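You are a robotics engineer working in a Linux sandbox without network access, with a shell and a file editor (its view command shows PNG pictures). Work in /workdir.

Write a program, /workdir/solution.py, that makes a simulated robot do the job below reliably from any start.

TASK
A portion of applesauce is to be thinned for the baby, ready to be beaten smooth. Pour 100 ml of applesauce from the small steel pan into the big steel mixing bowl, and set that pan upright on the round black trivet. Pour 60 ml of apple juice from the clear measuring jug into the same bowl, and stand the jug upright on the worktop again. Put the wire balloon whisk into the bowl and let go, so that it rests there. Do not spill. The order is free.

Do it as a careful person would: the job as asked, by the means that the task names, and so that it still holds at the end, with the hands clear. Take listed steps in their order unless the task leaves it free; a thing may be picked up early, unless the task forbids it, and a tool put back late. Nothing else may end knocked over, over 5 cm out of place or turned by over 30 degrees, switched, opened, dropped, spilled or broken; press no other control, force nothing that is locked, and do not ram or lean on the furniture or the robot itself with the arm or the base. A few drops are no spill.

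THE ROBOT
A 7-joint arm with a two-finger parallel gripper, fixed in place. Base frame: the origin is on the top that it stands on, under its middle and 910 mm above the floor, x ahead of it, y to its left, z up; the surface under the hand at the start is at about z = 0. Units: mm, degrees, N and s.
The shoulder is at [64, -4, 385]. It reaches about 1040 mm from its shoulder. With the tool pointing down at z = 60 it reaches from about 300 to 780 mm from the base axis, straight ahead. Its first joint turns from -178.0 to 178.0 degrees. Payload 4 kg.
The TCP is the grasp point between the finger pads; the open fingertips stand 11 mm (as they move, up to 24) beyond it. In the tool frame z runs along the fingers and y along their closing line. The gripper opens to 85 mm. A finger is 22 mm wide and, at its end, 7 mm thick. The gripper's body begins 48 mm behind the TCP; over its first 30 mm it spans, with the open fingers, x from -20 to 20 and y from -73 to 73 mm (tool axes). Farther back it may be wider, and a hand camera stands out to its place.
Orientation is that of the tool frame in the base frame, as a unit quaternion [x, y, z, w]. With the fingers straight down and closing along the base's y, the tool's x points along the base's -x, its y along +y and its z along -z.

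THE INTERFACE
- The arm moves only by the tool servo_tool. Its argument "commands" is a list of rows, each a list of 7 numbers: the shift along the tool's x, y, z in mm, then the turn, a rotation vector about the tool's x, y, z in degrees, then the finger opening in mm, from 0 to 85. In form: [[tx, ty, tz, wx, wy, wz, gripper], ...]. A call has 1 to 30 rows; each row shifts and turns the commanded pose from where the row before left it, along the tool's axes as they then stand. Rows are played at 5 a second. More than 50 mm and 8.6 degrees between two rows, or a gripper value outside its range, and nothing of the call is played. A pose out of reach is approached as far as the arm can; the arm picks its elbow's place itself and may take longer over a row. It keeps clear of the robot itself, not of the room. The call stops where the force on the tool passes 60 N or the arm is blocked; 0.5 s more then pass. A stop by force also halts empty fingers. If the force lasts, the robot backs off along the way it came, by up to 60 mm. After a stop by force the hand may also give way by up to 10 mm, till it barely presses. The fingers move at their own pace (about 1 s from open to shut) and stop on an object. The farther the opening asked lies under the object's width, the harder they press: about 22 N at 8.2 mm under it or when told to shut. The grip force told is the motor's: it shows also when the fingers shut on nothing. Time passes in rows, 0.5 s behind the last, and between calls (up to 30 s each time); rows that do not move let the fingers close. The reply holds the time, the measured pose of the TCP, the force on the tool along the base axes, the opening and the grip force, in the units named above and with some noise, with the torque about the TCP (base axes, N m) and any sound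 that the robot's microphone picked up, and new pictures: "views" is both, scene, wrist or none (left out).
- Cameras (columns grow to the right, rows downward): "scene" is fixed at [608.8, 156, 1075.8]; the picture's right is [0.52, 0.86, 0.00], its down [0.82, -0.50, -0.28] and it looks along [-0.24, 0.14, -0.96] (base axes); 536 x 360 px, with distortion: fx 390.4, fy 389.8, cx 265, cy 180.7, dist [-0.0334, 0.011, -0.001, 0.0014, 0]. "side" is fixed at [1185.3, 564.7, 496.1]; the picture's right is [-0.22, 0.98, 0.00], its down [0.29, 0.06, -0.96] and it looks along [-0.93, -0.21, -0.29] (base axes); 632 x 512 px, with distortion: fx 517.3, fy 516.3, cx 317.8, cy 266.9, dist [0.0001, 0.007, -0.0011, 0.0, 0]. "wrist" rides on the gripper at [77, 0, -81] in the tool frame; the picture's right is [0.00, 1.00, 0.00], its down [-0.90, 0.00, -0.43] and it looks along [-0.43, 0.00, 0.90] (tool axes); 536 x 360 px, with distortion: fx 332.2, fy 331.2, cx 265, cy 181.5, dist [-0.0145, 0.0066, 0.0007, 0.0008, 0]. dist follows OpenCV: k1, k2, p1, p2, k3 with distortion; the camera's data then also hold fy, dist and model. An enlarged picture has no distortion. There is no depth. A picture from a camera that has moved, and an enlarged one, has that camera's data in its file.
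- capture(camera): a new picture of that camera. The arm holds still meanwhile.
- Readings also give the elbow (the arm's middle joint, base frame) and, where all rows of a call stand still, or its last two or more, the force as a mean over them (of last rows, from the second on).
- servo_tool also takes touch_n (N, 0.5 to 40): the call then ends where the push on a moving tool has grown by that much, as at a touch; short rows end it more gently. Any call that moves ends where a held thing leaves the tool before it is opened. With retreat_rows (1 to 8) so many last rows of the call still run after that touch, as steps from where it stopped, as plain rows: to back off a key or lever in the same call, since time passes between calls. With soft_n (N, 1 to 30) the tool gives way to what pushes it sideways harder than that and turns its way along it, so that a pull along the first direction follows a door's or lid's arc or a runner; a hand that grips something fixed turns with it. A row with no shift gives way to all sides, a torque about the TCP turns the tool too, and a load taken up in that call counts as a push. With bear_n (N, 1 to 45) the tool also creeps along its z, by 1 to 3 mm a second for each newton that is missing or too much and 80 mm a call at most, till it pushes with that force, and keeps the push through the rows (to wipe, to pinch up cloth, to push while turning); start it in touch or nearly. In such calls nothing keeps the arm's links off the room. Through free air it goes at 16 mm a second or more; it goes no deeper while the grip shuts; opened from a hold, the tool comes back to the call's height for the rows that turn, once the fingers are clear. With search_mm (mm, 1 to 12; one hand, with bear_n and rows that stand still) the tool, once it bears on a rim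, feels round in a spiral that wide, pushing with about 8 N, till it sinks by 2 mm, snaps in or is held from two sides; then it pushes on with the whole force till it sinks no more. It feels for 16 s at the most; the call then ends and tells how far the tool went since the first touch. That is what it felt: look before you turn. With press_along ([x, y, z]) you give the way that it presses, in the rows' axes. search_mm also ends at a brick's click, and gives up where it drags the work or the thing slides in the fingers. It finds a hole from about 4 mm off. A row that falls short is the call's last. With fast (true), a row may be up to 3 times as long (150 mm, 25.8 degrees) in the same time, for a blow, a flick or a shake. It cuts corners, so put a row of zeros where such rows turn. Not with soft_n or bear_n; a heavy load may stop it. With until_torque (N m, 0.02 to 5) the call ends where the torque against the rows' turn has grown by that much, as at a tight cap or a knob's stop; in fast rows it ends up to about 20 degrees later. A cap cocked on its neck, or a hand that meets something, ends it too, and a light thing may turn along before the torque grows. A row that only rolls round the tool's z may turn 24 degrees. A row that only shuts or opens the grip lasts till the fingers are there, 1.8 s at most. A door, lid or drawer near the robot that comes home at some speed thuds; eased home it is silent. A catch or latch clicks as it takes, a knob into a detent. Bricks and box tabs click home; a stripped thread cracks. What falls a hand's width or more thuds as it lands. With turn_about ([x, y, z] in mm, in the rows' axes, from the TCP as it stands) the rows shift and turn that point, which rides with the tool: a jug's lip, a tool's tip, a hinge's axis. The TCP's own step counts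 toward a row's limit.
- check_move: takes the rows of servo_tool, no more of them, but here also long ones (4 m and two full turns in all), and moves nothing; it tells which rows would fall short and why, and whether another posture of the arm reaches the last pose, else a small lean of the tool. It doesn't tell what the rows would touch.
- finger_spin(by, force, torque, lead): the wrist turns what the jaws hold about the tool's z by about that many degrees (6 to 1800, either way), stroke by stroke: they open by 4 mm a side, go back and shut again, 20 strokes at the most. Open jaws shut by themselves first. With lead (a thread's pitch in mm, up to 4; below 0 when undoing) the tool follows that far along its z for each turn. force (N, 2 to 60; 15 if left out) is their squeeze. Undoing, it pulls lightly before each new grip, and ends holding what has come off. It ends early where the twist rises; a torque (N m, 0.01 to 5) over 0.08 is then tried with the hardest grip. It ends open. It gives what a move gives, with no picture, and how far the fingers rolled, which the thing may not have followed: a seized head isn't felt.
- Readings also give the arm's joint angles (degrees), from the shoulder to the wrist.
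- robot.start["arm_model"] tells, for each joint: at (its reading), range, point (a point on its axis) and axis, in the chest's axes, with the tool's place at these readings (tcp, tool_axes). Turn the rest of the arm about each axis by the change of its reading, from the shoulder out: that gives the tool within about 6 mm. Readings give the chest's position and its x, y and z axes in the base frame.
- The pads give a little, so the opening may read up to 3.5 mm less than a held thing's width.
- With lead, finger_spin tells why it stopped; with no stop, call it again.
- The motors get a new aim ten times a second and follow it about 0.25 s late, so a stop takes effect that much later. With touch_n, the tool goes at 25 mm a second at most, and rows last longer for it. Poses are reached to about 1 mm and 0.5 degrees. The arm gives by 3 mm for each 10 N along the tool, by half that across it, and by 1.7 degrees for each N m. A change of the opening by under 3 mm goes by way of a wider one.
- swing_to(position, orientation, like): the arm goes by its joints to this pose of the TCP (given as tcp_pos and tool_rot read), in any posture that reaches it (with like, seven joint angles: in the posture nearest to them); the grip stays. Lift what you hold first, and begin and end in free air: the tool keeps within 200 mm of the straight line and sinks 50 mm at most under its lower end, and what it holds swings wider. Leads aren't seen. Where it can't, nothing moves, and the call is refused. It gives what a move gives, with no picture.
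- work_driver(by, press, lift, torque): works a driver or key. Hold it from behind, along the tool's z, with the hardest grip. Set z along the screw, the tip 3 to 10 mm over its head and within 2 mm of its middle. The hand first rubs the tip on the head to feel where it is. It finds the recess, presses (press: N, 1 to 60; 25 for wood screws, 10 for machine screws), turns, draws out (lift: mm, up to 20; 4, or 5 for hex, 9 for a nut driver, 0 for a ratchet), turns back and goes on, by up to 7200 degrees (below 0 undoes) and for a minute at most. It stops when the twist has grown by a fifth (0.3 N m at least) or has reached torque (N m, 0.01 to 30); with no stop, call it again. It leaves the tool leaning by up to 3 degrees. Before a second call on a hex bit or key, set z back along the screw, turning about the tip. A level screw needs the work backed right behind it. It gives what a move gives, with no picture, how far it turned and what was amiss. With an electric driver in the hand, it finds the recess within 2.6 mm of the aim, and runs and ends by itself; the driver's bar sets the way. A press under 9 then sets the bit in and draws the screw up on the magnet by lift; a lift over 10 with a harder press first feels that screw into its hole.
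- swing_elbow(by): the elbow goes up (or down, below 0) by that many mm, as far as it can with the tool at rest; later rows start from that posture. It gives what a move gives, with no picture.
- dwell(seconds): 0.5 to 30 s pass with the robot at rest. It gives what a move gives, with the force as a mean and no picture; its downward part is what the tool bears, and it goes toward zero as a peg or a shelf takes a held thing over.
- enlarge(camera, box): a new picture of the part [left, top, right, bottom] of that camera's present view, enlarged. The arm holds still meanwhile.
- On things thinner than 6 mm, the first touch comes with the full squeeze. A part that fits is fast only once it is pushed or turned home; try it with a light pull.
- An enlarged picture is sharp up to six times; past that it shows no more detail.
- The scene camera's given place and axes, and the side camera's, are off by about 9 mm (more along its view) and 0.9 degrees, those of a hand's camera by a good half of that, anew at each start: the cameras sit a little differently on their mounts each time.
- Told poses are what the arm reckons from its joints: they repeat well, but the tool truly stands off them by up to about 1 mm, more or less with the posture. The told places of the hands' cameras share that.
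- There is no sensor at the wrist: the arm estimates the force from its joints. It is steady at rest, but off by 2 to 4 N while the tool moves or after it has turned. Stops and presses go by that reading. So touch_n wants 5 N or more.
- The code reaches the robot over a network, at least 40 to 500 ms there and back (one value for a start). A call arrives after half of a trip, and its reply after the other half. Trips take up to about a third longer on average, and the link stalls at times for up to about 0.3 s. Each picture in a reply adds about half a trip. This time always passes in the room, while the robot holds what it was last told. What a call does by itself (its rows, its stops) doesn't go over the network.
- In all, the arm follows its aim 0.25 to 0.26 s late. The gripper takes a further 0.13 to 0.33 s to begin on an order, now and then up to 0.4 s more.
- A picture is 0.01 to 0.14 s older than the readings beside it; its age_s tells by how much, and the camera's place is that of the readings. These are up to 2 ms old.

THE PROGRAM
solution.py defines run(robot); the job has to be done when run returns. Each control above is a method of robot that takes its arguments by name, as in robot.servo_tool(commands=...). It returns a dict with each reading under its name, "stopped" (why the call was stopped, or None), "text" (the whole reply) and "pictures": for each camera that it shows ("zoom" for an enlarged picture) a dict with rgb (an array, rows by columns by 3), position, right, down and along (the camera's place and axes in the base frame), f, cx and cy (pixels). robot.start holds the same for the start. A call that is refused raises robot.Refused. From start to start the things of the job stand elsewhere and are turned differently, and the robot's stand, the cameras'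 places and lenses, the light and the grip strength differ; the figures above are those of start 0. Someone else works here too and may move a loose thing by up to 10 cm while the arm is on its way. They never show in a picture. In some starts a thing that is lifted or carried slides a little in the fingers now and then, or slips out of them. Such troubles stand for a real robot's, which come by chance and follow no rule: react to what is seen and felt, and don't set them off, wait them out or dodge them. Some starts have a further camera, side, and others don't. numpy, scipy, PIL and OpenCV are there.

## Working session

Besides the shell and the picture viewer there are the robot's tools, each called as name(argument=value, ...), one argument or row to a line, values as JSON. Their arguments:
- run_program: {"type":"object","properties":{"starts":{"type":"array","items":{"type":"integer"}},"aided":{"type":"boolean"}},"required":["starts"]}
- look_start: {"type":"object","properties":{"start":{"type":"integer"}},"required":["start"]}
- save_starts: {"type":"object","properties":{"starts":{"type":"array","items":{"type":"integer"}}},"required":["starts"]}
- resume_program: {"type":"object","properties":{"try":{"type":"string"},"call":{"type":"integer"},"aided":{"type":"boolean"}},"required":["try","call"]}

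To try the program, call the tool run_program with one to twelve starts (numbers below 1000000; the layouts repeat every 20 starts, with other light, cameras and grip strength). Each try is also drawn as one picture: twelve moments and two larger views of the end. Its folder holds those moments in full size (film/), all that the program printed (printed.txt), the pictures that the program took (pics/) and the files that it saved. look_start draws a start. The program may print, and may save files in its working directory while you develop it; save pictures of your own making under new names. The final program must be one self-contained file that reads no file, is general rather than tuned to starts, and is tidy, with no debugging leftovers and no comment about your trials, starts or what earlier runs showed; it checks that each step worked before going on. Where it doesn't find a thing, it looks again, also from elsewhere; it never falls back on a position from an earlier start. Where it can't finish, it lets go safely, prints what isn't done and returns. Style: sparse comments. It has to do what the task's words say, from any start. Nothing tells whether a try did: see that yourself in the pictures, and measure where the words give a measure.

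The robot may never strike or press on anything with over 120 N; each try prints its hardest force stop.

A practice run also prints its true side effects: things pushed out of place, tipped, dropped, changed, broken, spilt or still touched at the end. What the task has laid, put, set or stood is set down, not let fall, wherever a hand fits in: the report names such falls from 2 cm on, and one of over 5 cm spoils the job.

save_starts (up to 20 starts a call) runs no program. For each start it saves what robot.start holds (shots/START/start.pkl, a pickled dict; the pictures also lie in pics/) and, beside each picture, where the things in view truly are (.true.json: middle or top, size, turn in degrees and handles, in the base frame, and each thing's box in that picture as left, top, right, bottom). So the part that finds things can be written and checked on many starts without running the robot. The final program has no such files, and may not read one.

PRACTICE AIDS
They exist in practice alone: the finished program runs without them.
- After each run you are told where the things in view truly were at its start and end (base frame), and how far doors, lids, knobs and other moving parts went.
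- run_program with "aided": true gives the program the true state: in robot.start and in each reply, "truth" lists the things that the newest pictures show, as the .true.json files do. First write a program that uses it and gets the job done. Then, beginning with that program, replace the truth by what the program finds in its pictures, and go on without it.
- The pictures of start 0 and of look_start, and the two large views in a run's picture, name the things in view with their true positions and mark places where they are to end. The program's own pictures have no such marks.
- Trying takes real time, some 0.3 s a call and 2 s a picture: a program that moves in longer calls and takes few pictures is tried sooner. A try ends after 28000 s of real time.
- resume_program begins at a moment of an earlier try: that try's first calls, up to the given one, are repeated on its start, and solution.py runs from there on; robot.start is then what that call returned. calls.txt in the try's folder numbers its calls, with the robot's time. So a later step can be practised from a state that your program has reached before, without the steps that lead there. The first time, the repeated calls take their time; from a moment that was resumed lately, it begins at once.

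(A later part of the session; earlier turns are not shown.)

```bash
cd /workdir; cat src/c_view.py src/d_arm.py
```

```text
# ---------------------------------------------------------------- pictures

class View:
    """A picture with its camera; mount corrects the camera's told pose, in the camera's own axes."""

    def __init__(self, pic, mount=np.eye(4)):
        self.rgb = np.asarray(pic["rgb"], np.float32)
        self.grey = self.rgb.mean(2)
        self.smooth = blur(self.rgb, 0.7)
        self.linear = blur((self.rgb / 255) ** 2.2, 0.7)
        self.told = shift(*pic["position"])
        self.told[:3, :3] = Rot.from_matrix(np.array([pic["right"], pic["down"], pic["along"]]).T).as_matrix()
        self.f = np.array([pic["f"], pic.get("fy", pic["f"])])
        self.c = np.array([pic["cx"], pic["cy"]])
        self.dist = np.array(pic.get("dist", np.zeros(5)), float)
        self.size = np.array(self.rgb.shape[1::-1])
        self.visible = np.pad(np.ones(self.size[::-1] - 10, np.float32), 5)
        self.correct(mount)

    def correct(self, mount):
        T = self.told @ mount
        self.eye, self.axes = T[:3, 3], T[:3, :3]

    def project(self, points):
        c = (np.asarray(points, float) - self.eye) @ self.axes
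        depth = np.maximum(c[..., 2], 1.0)
        x, y = np.clip(c[..., 0] / depth, -2, 2), np.clip(c[..., 1] / depth, -2, 2)
        k1, k2, p1, p2, k3 = self.dist
        r2 = x * x + y * y
        k = 1 + r2 * (k1 + r2 * (k2 + r2 * k3))
        return np.stack([x * k + 2 * p1 * x * y + p2 * (r2 + 2 * x * x),
                         y * k + 2 * p2 * x * y + p1 * (r2 + 2 * y * y)], -1) * self.f + self.c

    def hide(self, points):
        cv2.fillConvexPoly(self.visible, cv2.convexHull(self.project(points).astype(np.int32)), 0)

    def shows(self, uv):
        return sample(self.visible, uv) > 0.99

    def pixels_per_mm(self, point):
        return self.f[0] / max((point - self.eye) @ self.axes[:, 2], 50)

    def colour(self, points):
        return np.median(sample(self.smooth, self.project(points)), axis=0)

    def is_orange(self, points, ratio=1.35):
        red, _, blue = self.colour(points)
        return red > ratio * blue


def sample(image, uv):
    flat = np.asarray(uv, np.float32).reshape(len(uv), -1, 2)
    out = cv2.remap(image, flat[..., 0], flat[..., 1], cv2.INTER_LINEAR, borderMode=cv2.BORDER_REPLICATE)
    return out.reshape(uv.shape[:-1] + image.shape[2:])


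def blur(image, sigma):
    return cv2.GaussianBlur(image, (0, 0), sigma)


def level_grid(centre, cells, step, z=0.0):
    axis = np.arange(-cells, cells + 1) * step
    return np.stack(np.meshgrid(axis + centre[0], axis + centre[1], z), -1)[:, :, 0]


def locate(thing, view, centre, span, count=3):
    """Poses of a thing standing within span of centre, with how well each fits, best first."""
    step = np.clip(1 / view.pixels_per_mm(np.r_[centre[:2], 0]), 2.0, 3.0)
    yaws = [0] if thing.round else np.arange(0, 360, thing.yaw_step)
    patterns = [thing.pattern(view, standing(*centre[:2], yaw, centre[2])) for yaw in yaws]
    half = int(max(np.abs(points - centre)[:, :2].max() for points, _ in patterns) / step) + 2
    grid = level_grid(centre, int(span / step) + half, step)
    fields = {}
    for z in thing.levels:
        uv = view.project(grid + z * Z)
        fields[z] = np.float32(thing.field(sample(view.grey, uv)) * view.shows(uv)[..., None])
    best, best_yaw = -np.inf, 0
    for yaw, (points, values) in zip(yaws, patterns):
        cells = np.rint((points - centre) / step).astype(int) + half
        score = 0
        for z, field in fields.items():
            on = np.abs(points[:, 2] - z) < 1
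            template = np.zeros((2 * half + 1, 2 * half + 1, field.shape[2]), np.float32)
            np.add.at(template, (cells[on, 1], cells[on, 0]), values[on])
            score = score + cv2.matchTemplate(field, template, cv2.TM_CCORR)
        best, best_yaw = np.maximum(best, score), np.where(score > best, yaw, best_yaw)
    peaks = np.argwhere((best == ndimage.maximum_filter(best, 15)) & (best > 0.03))
    found = [(standing(*grid[r + half, c + half, :2], best_yaw[r, c], centre[2]), best[r, c])
             for r, c in sorted(peaks, key=lambda peak: -best[tuple(peak)])[:4 * count]]
    found = [(T, score) for T, score in found if thing.looks_right(view, T)][:count]
    return sorted((thing.confirm(view, T, score) for T, score in found), key=lambda item: -item[1])


Edges = namedtuple("Edges", "at normal weight seen")


def find_edges(view, curves, reach):
    """For each point of the curves, the picture's edge within reach pixels across it."""
    lines = [view.project(c) for c in curves]
    uv = np.concatenate(lines)
    along = unit(np.concatenate([np.gradient(line, axis=0) for line in lines]))
    normal = along[:, ::-1] * (1, -1)
    s = np.arange(-reach - 1, reach + 1.01, 0.5)
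    patch = sample(view.linear, uv[:, None, None] + s[:, None, None] * normal[:, None, None]
                   + np.arange(-3, 4)[:, None] * along[:, None, None])
    patch *= 116 / (patch.mean((1, 2, 3), keepdims=True) + 0.005) ** 0.55  # place edges in linear light, weigh in grey levels
    across = np.linalg.norm((patch[:, 2:] - patch[:, :-2]).mean(2), axis=-1) / 3 ** 0.5
    lengthwise = np.linalg.norm(patch[:, 1:-1, 4:].mean(2) - patch[:, 1:-1, :3].mean(2), axis=-1) / 4 / 3 ** 0.5
    g, s = across[:, 1:-1], s[2:-2]
    peak = (g >= across[:, 2:]) & (g >= across[:, :-2]) & (g > 2.5 * lengthwise[:, 1:-1])
    merit = np.minimum(g, 8 + 0.1 * g) * peak * np.exp(-0.85 * (s / reach) ** 2)
    i, k = np.arange(len(uv)), merit.argmax(1)
    a, b, c = across[i, k], across[i, k + 1], across[i, k + 2]
    offset = s[k] + 0.25 * np.clip((a - c) / (a - 2 * b + c - 1e-9), -1, 1)
    seen = view.shows(uv)
    return Edges(uv + offset[:, None] * normal, normal, np.clip((b - 0.8) / 2, 0, 1) * seen * peak[i, k], seen)


def misfit(view, curves, edges):
    return ((view.project(np.concatenate(curves)) - edges.at) * edges.normal).sum(1)


def support(parts, least=0.6):
    """The share of the curves' visible points that lie on an edge; it drops where less than least is visible."""
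    edges = [find_edges(view, curves, 2) for view, curves in parts]
    found = sum((e.weight * (np.abs(misfit(*part, e)) < 1.5)).sum() for part, e in zip(parts, edges))
    return found / sum(max(e.seen.sum(), least * len(e.seen)) for e in edges)


def align(model, spread, reaches=(8, 5, 3, 2, 2), start=None):
    """Fit the parameters of model(x) -> [(view, curves)] to the edges; also gives the support."""
    spread = np.asarray(spread, float)
    x = np.zeros(len(spread)) if start is None else start
    for reach in reaches:
        edges = [find_edges(view, curves, reach) for view, curves in model(x)]

        def residuals(x):
            return np.concatenate([misfit(*part, e) * e.weight for part, e in zip(model(x), edges)] + [x / spread])

        x = least_squares(residuals, x, loss="cauchy", f_scale=max(0.5, reach / 4), x_scale=spread, max_nfev=12).x
    return x, support(model(x), 0.3)


def refine(thing, views, T, reaches=(8, 5, 3, 2, 2)):
    """Fit a standing thing's place and yaw."""
    outlines = [thing.outline(apply(inv(T), view.eye)) for view in views]

    def model(x):
        return [(view, [apply(T @ standing(*x), c) for c in curves]) for view, curves in zip(views, outlines)]

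    x, found = align(model, [10, 10] if thing.round else [10, 10, 10], reaches)
    return T @ standing(*x), found


def settle(thing, views, T):
    """The best pose of any yaw at about the place of T, with its support."""
    def fit(T):
        return support([(view, thing.curves(view, T)) for view in views])

    poses = [refine(thing, views, T, (4, 3, 2))[0]]
    if not thing.round and fit(poses[0]) > 0.5 * thing.sure:
        turned = [poses[0] @ turn(Z, yaw) for yaw in np.arange(0, 360, thing.yaw_step)]
        fits = np.array([fit(T) for T in turned])
        fits *= fits == ndimage.maximum_filter1d(fits, 7, mode="wrap")
        poses += [refine(thing, views, turned[k], (3, 2))[0] for k in np.argsort(-fits)[:3]]
    return max(((T, fit(T)) for T in poses), key=lambda item: item[1])


# ---------------------------------------------------------------- arm

class Chain:
    """Forward and inverse kinematics, for batches, from the arm model that the robot reports."""

    def __init__(self, start):
        model = start["arm_model"]
        origin, axes = np.array(start["chest position"]), np.array(start["chest axes"])
        self.at = np.array(model["at"], float)
        self.lo, self.hi = np.array(model["range"], float).T
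        self.point = np.array(model["point"]) @ axes + origin
        self.axis = unit(np.array(model["axis"]) @ axes)
        self.tcp = np.array(model["tcp"]) @ axes + origin
        self.tool = Rot.from_matrix((np.array(model["tool_axes"]) @ axes).T).as_matrix()
        self.cross = np.array([np.cross(np.eye(3), a) for a in self.axis])

    def forward(self, q):
        t = np.radians(q - self.at)[..., None, None]
        turns = np.eye(3) + np.sin(t) * self.cross + (1 - np.cos(t)) * (self.cross @ self.cross)
        R, p = np.broadcast_to(np.eye(3), (len(q), 3, 3)), np.zeros((len(q), 3))
        points, axes = [], []
        for j in range(7):
            points.append(R @ self.point[j] + p)
            axes.append(R @ self.axis[j])
            R = R @ turns[:, j]
            p = points[-1] - R @ self.point[j]
        return R @ self.tcp + p, R @ self.tool, np.stack(points, 1), np.stack(axes, 1)

    def inverse(self, q, T):
        """Joint angles nearest to q for the poses T, how far they miss, and the joints' places."""
        lo, hi = self.lo + 4, self.hi - 4
        for _ in range(6):
            p, R, points, axes = self.forward(q)
            error = np.c_[T[:, :3, 3] - p, 300 * Rot.from_matrix(T[:, :3, :3] @ R.transpose(0, 2, 1)).as_rotvec()]
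            miss = np.linalg.norm(error, axis=1)
            if miss.max() < 1:
                break
            J = np.concatenate([np.cross(axes, p[:, None] - points), 300 * axes], 2)
            for _ in range(2):
                dq = np.degrees(J @ np.linalg.solve(J.transpose(0, 2, 1) @ J + 100 * np.eye(6), error[..., None]))[..., 0]
                J = J * ~(((q >= hi) & (dq > 0)) | ((q <= lo) & (dq < 0)))[..., None]
            q = np.clip(q + dq / np.maximum(1, np.abs(dq).max(1, keepdims=True) / 25), lo, hi)
        return q, miss, points


def spin_between(A, B):
    quat = Rot.from_matrix(B[..., :3, :3] @ np.swapaxes(A[..., :3, :3], -1, -2)).as_quat()
    return wrap(2 * np.degrees(np.arctan2(quat[..., 2], quat[..., 3])))


def between(A, B, spin, t):
    """Poses at the shares t of the way from A to B, turning by spin about the vertical."""
    spin, t = np.reshape(spin, (-1, 1)), np.reshape(t, (-1, 1))
    a, b = Rot.from_matrix(A[..., :3, :3]), Rot.from_matrix(B[..., :3, :3])
    lean = (a.inv() * Rot.from_rotvec(-spin * Z, degrees=True) * b).as_rotvec()
    T = A + t[..., None] * (B - A)
    T[:, :3, :3] = (Rot.from_rotvec(t * spin * Z, degrees=True) * a * Rot.from_rotvec(t * lean)).as_matrix()
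    return T


def gap_to_posts(points, posts):
    """Level and upward distances from points to upright cylinders (x, y, top, radius, ...)."""
    offset = points[..., None, :] - posts[:, :3]
    return np.linalg.norm(offset[..., :2], axis=-1) - posts[:, 3], offset[..., 2]


class Arm:
    """Plans and plays moves. While something is held, poses are those of the held thing."""
    BLOCKED = 1000
    HAND = np.array([(0, 0, 0, 22), (0, 42, -55, 26), (0, -42, -55, 26), (0, 0, -100, 42), (77, 0, -95, 25),
                     (-52, 0, -120, 30), (55, 25, -165, 28), (55, -25, -165, 28), (0, 0, -160, 46), (0, 0, -235, 48)])
    LINK_RADIUS, CLUTTER_HEIGHT, STAND_RADIUS = 52, 125, 290
    CORNER = (-20, -435)  # the camera mast rises behind the arm, and a wall to its right

    def __init__(self, robot):
        self.robot = robot
        self.chain = Chain(robot.start)
        self.base = self.chain.point[0] * (1, 1, 0)
        self.opening = 85
        self.held, self.grip, self.least_gap = None, np.eye(4), 0
        self.read(robot.start)

    def read(self, reply):
        self.tool = shift(*reply["tcp_pos"])
        self.tool[:3, :3] = Rot.from_quat(reply["tool_rot"]).as_matrix()
        self.q = np.array(reply["joint angles"], float)
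        self.gap = reply["finger_gap"]
        return reply

    @property
    def pose(self):
        return self.tool @ inv(self.grip)

    def upright(self, tool):
        """A high pose with the fingers straight down, from which tool is reached without a further spin."""
        out = (apply(tool, -310 * Z) - self.base) * (1, 1, 0)
        place = self.base + unit(out) * np.clip(np.linalg.norm(out), 400, 600) + 270 * Z
        return shift(*place) @ turn(Z, spin_between(turn(Y, 180), tool)) @ turn(Y, 180)

    def room(self, tool, joints, posts):
        """How far the arm, the hand and a thing held upright stay from the obstacles."""
        links = np.concatenate([np.linspace(joints[:, a], joints[:, a + 2], 5, axis=1)[:, 1:] for a in (1, 3)], 1)
        hand = apply(tool, self.HAND[:, :3])
        balls, radii = np.concatenate([links, hand], 1), np.r_[[self.LINK_RADIUS] * 8, self.HAND[:, 3]]
        side, above = gap_to_posts(balls, posts)
        side = np.hypot(side + posts[:, 3], (posts[:, 4] - balls[..., 2:]).clip(0)) - posts[:, 3]
        room = [np.hypot(side.clip(0), above.clip(0)).min(2) - radii,
                links[..., 2] - self.LINK_RADIUS - self.CLUTTER_HEIGHT,
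                (balls[..., :2] - self.CORNER).min(2) - radii]
        if self.held:
            T = tool @ inv(self.grip)
            x, radius, low, _ = np.transpose(self.held.posts)
            side, above = gap_to_posts(apply(T, np.c_[x, 0 * x, low]), posts)
            room.append(np.maximum(side - radius[:, None], above).min(2) + 1e3 * (T[:, 2, 2:3] < 0.99))
        return np.concatenate(room, 1).min(1)

    def strain(self, q, tool, room):
        """A cost for awkward postures and for nearness to obstacles and to the clutter around the robot's stand."""
        hand = apply(tool, self.HAND[1:, :3])
        side, above = gap_to_posts(hand, np.array([[*self.base[:2], self.CLUTTER_HEIGHT, self.STAND_RADIUS]]))
        over_stand = (np.maximum(side, above)[..., 0] - self.HAND[1:, 3]).min(1)
        slack = np.minimum(q - self.chain.lo, self.chain.hi - q)
        posture = 4 * ((1 - slack / 25).clip(0) ** 2).sum(1) + (q[:, 2] / 80) ** 2 + 3 * (1 - q[:, 1] / 22).clip(0) ** 2
        return posture + 4 * (1 - room / 25).clip(0, 1) ** 2 + (-over_stand / 20).clip(0)

    def rehearse(self, q, A, B, posts, either_way):
        """Follow each leg from A to B, also the long way round if allowed; gives the end angles, cost and spin."""
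        count, A, B = len(q), A @ self.grip, B @ self.grip
        spin = spin_between(A, B)
        if either_way:
            spin, q, A, B = np.r_[spin, spin - np.copysign(360, spin)], np.r_[q, q], np.r_[A, A], np.r_[B, B]
        worst, travel = 0, 0
        leeway = np.minimum(self.room(A, self.chain.forward(q)[2], posts) - 3, 0)
        for t in np.linspace(0, 1, 7 + int(np.abs(spin).max() / 30))[1:]:
            T = between(A, B, spin, t)
            new, miss, joints = self.chain.inverse(q, T)
            room = self.room(T, joints, posts)
            worst = np.maximum(worst, self.strain(new, T, room) + self.BLOCKED * ((miss > 3) | (room < leeway * (t < 1))))
            q, travel = new, travel + np.abs(new - q).max(1)
        cost = worst + travel / 200
        best = cost.reshape(-1, count).argmin(0) * count + np.arange(count)
        return q[best], cost[best], spin[best]

    def posture(self, uprights):
        """Joint angles, with the elbow on top, for poses with the fingers straight down."""
        q = np.tile([0.0, 40, 0, 80, 0, 60, 0], (len(uprights), 1))
        q[:, 0] = heading((uprights[:, :3, 3] - self.base).T)
        q[:, 6] = spin_between(self.chain.forward(q)[1], uprights)
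        return self.chain.inverse(q, uprights)[0]

    def follow(self, routes, posts):
        """The cost of each route (BLOCKED or more where it fails) and the joint angles at its end.

        An empty hand swings to its route's first pose by the joints; a full one gets there upright.
        """
        routes = np.array(routes).swapaxes(0, 1)
        count = routes.shape[1]
        if self.held:
            q, routes = np.tile(self.q, (count, 1)), np.r_[np.tile(self.pose, (1, count, 1, 1)), routes]
        else:
            q = self.posture(routes[0])
        cost = np.zeros(count)
        for leg, (A, B) in enumerate(zip(routes, routes[1:])):
            alive = cost < self.BLOCKED
            if alive.any():
                q[alive], more, _ = self.rehearse(q[alive], A[alive], B[alive], posts, self.held and leg == 0)
                cost[alive] += more
        return cost, q

    def choose(self, routes, posts, dislike=0):
        cost = self.follow(routes, posts)[0] + dislike
        if cost.min() >= self.BLOCKED:
            raise Trouble("the arm finds no clear way")
        return int(cost.argmin())

    @staticmethod
    def path(A, B, speed, rate, spin=None, grip=np.eye(4)):
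        """One pose per row, easing in and out; speed and rate are the tool's most mm and degrees in a row."""
        spin = spin_between(A, B) if spin is None else spin
        probe = between(A, B, spin, np.linspace(0, 1, 21)) @ grip
        length, angle = 20 * np.max([apart(a, b) for a, b in zip(probe, probe[1:])], axis=0)
        pace = np.r_[0.5, np.ones(max(int(np.ceil(max(length / speed, angle / rate))) - 1, 0)), 0.5]
        return list(between(A, B, spin, np.cumsum(pace) / pace.sum()))

    def play(self, poses, **options):
        tools = [self.tool] + [T @ self.grip for T in poses]
        steps = [inv(a) @ b for a, b in zip(tools, tools[1:])]
        rows = [np.r_[s[:3, 3], Rot.from_matrix(s[:3, :3]).as_rotvec(degrees=True), self.opening].tolist() for s in steps]
        for first in range(0, len(rows), 30):
            reply = self.read(self.robot.servo_tool(commands=rows[first:first + 30], **options))
            if self.held:
                self.feel_hold(reply)
            if reply["stopped"] and "touch_n" in options:
                return reply
            if reply["stopped"]:
                raise Trouble(f"a move was stopped: {reply['stopped']}")
        distance, angle = apart(self.tool, tools[-1])
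        if distance > 15 or angle > 6:
            raise Short("a move fell short")
        return reply

    def feel_hold(self, reply):
        if reply["grip_force"] < 5:
            self.read(self.robot.dwell(seconds=1.5))
        if self.gap < self.least_gap:
            name, self.held, self.grip, self.opening = self.held.name, None, np.eye(4), 30
            self.read(self.robot.servo_tool(commands=[[0, 0, -1, 0, 0, 0, self.opening]] * 3))
            raise Trouble(f"the {name} slipped out of the fingers")

    def move(self, T, speed=40, rate=8, spin=None, **options):
        return self.play(self.path(self.pose, T, speed, rate, spin, self.grip), **options)

    def travel(self, route, speed, rate, spin=None):
        stops = route @ self.grip
        tools = self.path(self.tool, stops[0], speed, rate, spin)
        for a, b in zip(stops, stops[1:]):
            tools += self.path(a, b, speed, rate)
        self.play(tools @ inv(self.grip))

    def carry(self, route, posts):
        self.travel(route, 26, 6, self.rehearse(self.q[None], self.pose[None], route[0][None], posts, True)[2][0])

    def swing(self, q):
        """Go by the joints; a refused swing is split up, and its last short piece is a straight move."""
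        (place,), (axes,), _, _ = self.chain.forward(q[None])
        try:
            reply = self.robot.swing_to(position=place.tolist(), orientation=Rot.from_matrix(axes).as_quat().tolist(), like=q.tolist())
        except self.robot.Refused:
            if np.abs(q - self.q).max() < 25:
                return self.move(shift(*place) @ turn(Rot.from_matrix(axes).as_rotvec(degrees=True)))
            self.swing((q + self.q) / 2)
            return self.swing(q)
        if self.read(reply)["stopped"]:
            raise Trouble(f"a move was stopped: {reply['stopped']}")

    def fingers(self, opening):
        self.opening = opening
        self.play([self.pose] * 3)
```

```bash
cd /workdir; cat src/e_sight.py
```

```text
# ---------------------------------------------------------------- looking

class Sight:
    """Keeps track of where the things are."""
    SWEEP = (45, 0, 80, -40)

    def __init__(self, robot, arm):
        self.robot, self.arm = robot, arm
        self.mounts = {"wrist": np.eye(4), "scene": np.eye(4)}
        self.camera = inv(arm.tool) @ View(robot.start["pictures"]["wrist"]).told
        self.places = {}
        self.scene_calibrated = False

    def posts(self, *but):
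        rows = [(*apply(T, (x, 0, top)), radius, low) for thing, T in self.places.items() if thing not in but
                for x, radius, low, top in thing.posts]
        return np.array(rows + [np.zeros(5)])

    def wrist_view(self, pic):
        view, half = View(pic, self.mounts["wrist"]), self.arm.gap / 2
        tip = np.interp(half, (0, 20, 42.5), (26, 24, 13))
        for side in (1, -1):
            for wide, ys, zs in ((12, (half - 1, half + 12), (tip, tip - 40)), (15, (half, half + 32), (tip - 40, -45))):
                view.hide(apply(self.arm.tool, [(x, side * y, z) for x in (-wide, wide) for y in ys for z in zs]))
        return view

    def look(self):
        return self.wrist_view(self.arm.play([self.arm.pose], views="wrist")["pictures"]["wrist"])

    def overview(self):
        return View(self.robot.capture(camera="scene")["pictures"]["scene"], self.mounts["scene"])

    def closer(self, view, points):
        uv = view.project(points)
        box = np.r_[(uv.min(0) - 12).clip(0, view.size - 40), (uv.max(0) + 12).clip(40, view.size)]
        return self.wrist_view(self.robot.enlarge(camera="wrist", box=box.tolist())["pictures"]["zoom"])

    def aim(self, point, elevation, distance, side=0, roll=None):
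        """Point the hand's camera at a place, as nearly in the wanted way as the arm allows."""
        arm, routes, dislike = self.arm, [], []
        rolls = range(-150, 151, 50) if roll is None else (roll, roll - 30, roll + 30)
        for steeper, aside, spin in product((0, 12, -12, 24, -24), (0, -25, 25), rolls):
            camera = (shift(*point) @ turn(Z, heading(point - arm.base) + side + aside)
                      @ turn(Y, 90 + elevation + steeper) @ turn(Z, -90 - spin) @ shift(z=-distance))
            tool = raised(camera @ inv(self.camera), 240)
            routes.append([arm.upright(tool), tool])
            dislike.append(abs(steeper) / 8 + abs(aside) / 60 + abs(spin_between(arm.tool, tool)) / 300)
        best = routes[arm.choose(routes, self.posts(), dislike)]
        arm.swing(arm.follow([best], self.posts())[1][0])
        if arm.opening < 85:
            arm.fingers(85)

    def in_overview(self, thing, view):
        found = locate(thing, view, self.arm.base + (350, 250, 0), 650)
        return [T for T, fit in found if fit > 0.7 * thing.sure and T[0, 3] > 0
                and 200 < np.linalg.norm(T[:3, 3] - self.arm.base) < 1000]

    def guesses(self, thing):
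        if thing in self.places:
            yield self.places[thing], 0
        for k, bearing in enumerate(self.SWEEP):
            side = (20, -20)[k % 2]
            yield from ((T, side) for T in self.in_overview(thing, self.overview()))
            spot = self.arm.base + 580 * toward(bearing)
            with suppress(Trouble):
                self.aim(spot, 75, 600)
                yield from ((T, side) for T, fit in locate(thing, self.look(), spot, 450, 2) if fit > 0.7 * thing.sure)

    def look_at(self, thing, middle, side):
        """The whisk may lie under the bowl's rim, so it is seen from the far side, with the vessels blanked out."""
        if thing is not Whisk:
            self.aim(middle, thing.elevation, 420, side)
            return self.look()
        self.aim(middle, 74, 350, side + heading(self.places[Bowl][:3, 3] - middle) - heading(middle - self.arm.base))
        view = self.look()
        for vessel in self.places.keys() & {Bowl, Jug}:
            bulk = [ring(radius + 8, z) + x * X for x, radius, *heights in vessel.posts for z in heights]
            view.hide(apply(self.places[vessel], np.concatenate(bulk)))
        return view

    def footing(self, thing, T):
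        on_trivet = thing is Pan and np.linalg.norm((T - self.places[Trivet])[:2, 3]) < 70
        return np.r_[T[:2, 3], Trivet.height * on_trivet]

    def home_in(self, thing, T, side):
        """Look at a likely place, and again wherever the thing shows, till it is seen well and in the middle."""
        for _ in range(3):
            middle = apply(T, thing.middle)
            view = self.look_at(thing, middle, side)
            T, fit = (locate(thing, view, self.footing(thing, T), 150) or [(T, 0)])[0]
            centred = np.linalg.norm(apply(T, thing.middle) - middle) < 45
            if centred and thing is Jug and fit > 0.7 * thing.sure:
                self.aim(apply(T, 110 * Z), 86, 300, side)
                T, fit = settle(thing, [view, self.look()], T)
            if centred and fit > thing.sure:
                self.places[thing] = T
                return view
            if centred or fit < 0.7 * thing.sure:
                break
        raise Trouble(f"the {thing.name} is not there")

    def find(self, thing):
        """Look at a thing from close by, searching for it if it is not where it was last seen."""
        for T, side in self.guesses(thing):
            with suppress(Trouble):
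                return self.home_in(thing, T, side)
        raise Lost(f"the {thing.name} was not found")

    def recheck(self, thing):
        T = thing.recheck(self.look(), self.places[thing])
        if T is None:
            raise Trouble(f"the {thing.name} is no longer where it was")
        self.places[thing] = T
        return T

    def survey(self):
        view = View(self.robot.start["pictures"]["scene"])
        for thing in (Bowl, Trivet, Pan, Jug, Whisk):
            for T in self.in_overview(thing, view)[:1]:
                self.places[thing] = T

    def fit_fingers(self, views):
        """Shift the hand's camera so that the dark, open fingers appear where they should."""
        brightest = np.log(np.max([view.smooth.mean(2) for view in views], 0) + 10)
        shifts = np.stack(np.meshgrid(*[np.arange(-18, 18.1, 1.5)] * 3), -1).reshape(-1, 1, 3)
        view = views[0]
        view.correct(np.eye(4))
        outside, inside = (sample(brightest, view.project(apply(view.told @ inv(self.camera), np.concatenate(finger_outline(grow)))
                                                          - shifts @ view.axes.T)) for grow in (1.5, -1.5))
        self.mounts["wrist"] = shift(*shifts[(outside - inside).clip(-0.7, 0.7).mean(1).argmax(), 0])

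    def calibrate_wrist(self):
        """Fit the hand camera's mount to the fingers and to the trivet as seen from three sides."""
        self.fit_fingers([View(self.robot.start["pictures"]["wrist"])])
        views = [self.find(Trivet)]
        tools, trivet = [self.arm.tool], self.places[Trivet]
        beside = trivet[:3, 3] + 130 * toward(heading(trivet[:3, 3] - self.arm.base) - 90)
        for way in ((trivet[:3, 3], 78, 320, 0, 0), (beside, 72, 520, 0, 110)):
            self.aim(*way)
            views.append(self.look())
            tools.append(self.arm.tool)
        self.fit_fingers(views)
        self.camera[:3, 3] = np.mean([(inv(tool) @ view.told)[:3, 3] for tool, view in zip(tools, views)], 0)
        fingers = [[apply(view.told @ inv(self.camera), c) for c in finger_outline()] for view in views]
        for view in views:
            view.visible[5:-5, 5:-5] = 1

        def model(x):
            for view in views:
                view.correct(nudge(x))
            return [(view, Trivet.curves(view, shift(*x[6:]) @ trivet)) for view in views] + list(zip(views, fingers))

        x, _ = align(model, [6, 6, 6, 0.6, 0.6, 0.6, 10, 10], (12, 8, 5, 3, 2, 2), np.r_[self.mounts["wrist"][:3, 3], np.zeros(5)])
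        parts = model(x)
        if min(support([part]) for part in parts[:3]) < 0.7 or support(parts[3:]) < 0.5:
            raise Trouble("the hand's camera could not be calibrated")
        self.mounts["wrist"], self.places[Trivet] = nudge(x), shift(*x[6:]) @ trivet

    def calibrate_scene(self):
        """Fit the scene camera's mount to the things just seen from close by."""
        view, things = self.overview(), [thing for thing in (Bowl, Trivet, Pan) if thing in self.places]
        offsets = [self.places[thing][:3, 3] - T[:3, 3] for thing in things
                   for T, fit in locate(thing, view, self.places[thing][:3, 3], 60, 1) if fit > thing.sure]

        def model(x):
            view.correct(nudge(x))
            return [(view, thing.curves(view, self.places[thing])) for thing in things]

        starts = [np.r_[offset @ view.axes, 0, 0, 0] for offset in offsets + [np.zeros(3)]]
        x, _ = max((align(model, [20, 20, 20, 0.5, 0.5, 1], (4, 3, 2), start) for start in starts), key=lambda fit: fit[1])
        self.mounts["scene"], self.scene_calibrated = nudge(x), True

    def watch(self, thing):
        """Check on a round thing with both cameras while the hand is full; gives how far it has moved, or None."""
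        views, old = [self.look(), self.overview()], self.places[thing]

        def evidence(T):
            return sum(support([(view, thing.curves(view, T))], 0.8) ** 2 for view in views) ** 0.5

        others = [refine(thing, views, T, (4, 3, 2))[0] for view in views for T, _ in locate(thing, view, old[:3, 3], 140, 2)]
        best = max(others + [old], key=evidence)
        if evidence(best) > max(0.42, evidence(old) + 0.12):
            self.places[thing] = best
            return apart(best, old)[0]
        return 0.0 if evidence(old) > 0.3 else None

    def fit_held(self, curves, views, extra=()):
        """Fit how the held thing has slid and sagged between the pads, and further parameters with the spreads extra.

        curves(view, T, parameters) are its edges at pose T. Gives the pose as seen and the parameters.
        """
        tool, pose = self.arm.tool, self.arm.pose
        spread, fits = [4, 1, 4, 1, 6, 1, *extra], []

        def placed(x):
            return tool @ nudge(x) @ inv(tool) @ pose

        def model(x, views=views):
            return [(view, curves(view, placed(x), x[6:])) for view in views]

        def best():
            return max(fits, key=lambda item: item[1])

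        def slid(slide, sag):
            return np.r_[-slide * tool[2, :3] * (1, 0, 1), sag * Y, np.zeros(len(extra))]

        for start in product((0, 6, 12), (0, -6, 6, -13, -20)):
            x, _ = align(lambda x: model(x, views[:1]), spread, (14, 8, 5), slid(*start))
            fits.append(align(model, spread, (5, 3, 2, 2), x))
            if best()[1] > 0.75:
                break
        for sag in (-1.6, 1.6, -0.8, 0.8) if views[1:] else ():  # from close by, glints double some edges
            fits.append(align(model, spread, (3, 2, 2), best()[0] + slid(0, sag)))
        x, fit = best()
        if fit < 0.45:
            raise Trouble(f"the {self.arm.held.name} is not seen to sit well in the fingers")
        self.arm.grip = inv(placed(x[:6] * (1, 0, 1, 0, 1, 0))) @ tool
        return placed(x), x[6:]

    def held_pan(self):
        self.fit_held(lambda view, T, _: Pan.curves(view, T), [self.look()])

    def held_jug(self, volume, measure=False):
        """Fit the jug's pose in the fingers from its rim and the juice's edge; a tipped jug's juice can be measured."""
        hollow, pose = Jug.hollow, self.arm.pose
        level = hollow.level(pose[2, :3], volume)
        wall = hollow.shore(pose[2, :3], level)[0]
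        centre = (wall.min(0) + wall.max(0)) / 2
        centre += (level - pose[2, :3] @ centre) * pose[2, :3]
        rim, dry_floor = ring(Jug.radius, Jug.height, count=144)[28:-27], ring(47.5, hollow.floor, count=144)[42:-41]

        def curves(view, T, rise):
            wall, across = hollow.shore(T[2, :3], T[2, :3] @ centre + rise[0])
            return [apply(T, c) for c in [rim, wall] + measure * [dry_floor, across]]

        view = self.look()
        if not measure:
            return self.fit_held(curves, [view], [0.5])
        close = self.closer(view, apply(pose, wall))
        T, rise = self.fit_held(curves, [view, close], [5])
        rises = rise + np.arange(-3, 3, 0.04)
        colours = np.median(sample(close.smooth, close.project([curves(close, T, [r])[-1] for r in rises])), 1)
        change = np.linalg.norm(ndimage.gaussian_filter1d(colours, 3, axis=0, order=1), axis=1)
        outermost = np.flatnonzero((change == ndimage.maximum_filter1d(change, 9)) & (change > 0.5 * change.max()))[-1]
        return hollow.volume(T[2, :3], T[2, :3] @ centre + rises[outermost])

    def sauce_in_bowl(self):
        """The sauce's volume from the width of its pool; None where it lies in an uneven heap."""
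        bowl = self.places[Bowl]
        view = self.closer(self.look(), apply(bowl, ring(85, 20)))
        if not view.is_orange(apply(bowl, Bowl.shore(44))):
            return 0.0
        radii = np.arange(40, 90, 0.1)
        colours = sample(view.smooth, view.project(apply(bowl, [Bowl.shore(radius) for radius in radii])))
        orange = np.maximum.accumulate(colours[::-1] @ (1, 0, -1))[::-1]  # fills in the glints
        edge = radii[ndimage.gaussian_filter1d(orange, 4, axis=0, order=1).argmin(0)]
        circle = least_squares(lambda x: ring(1, 1) @ x - edge, np.median(edge) * Z, loss="cauchy", f_scale=0.3)
        return Bowl.volume(circle.x[2]) if np.median(np.abs(circle.fun)) < 0.42 else None
```

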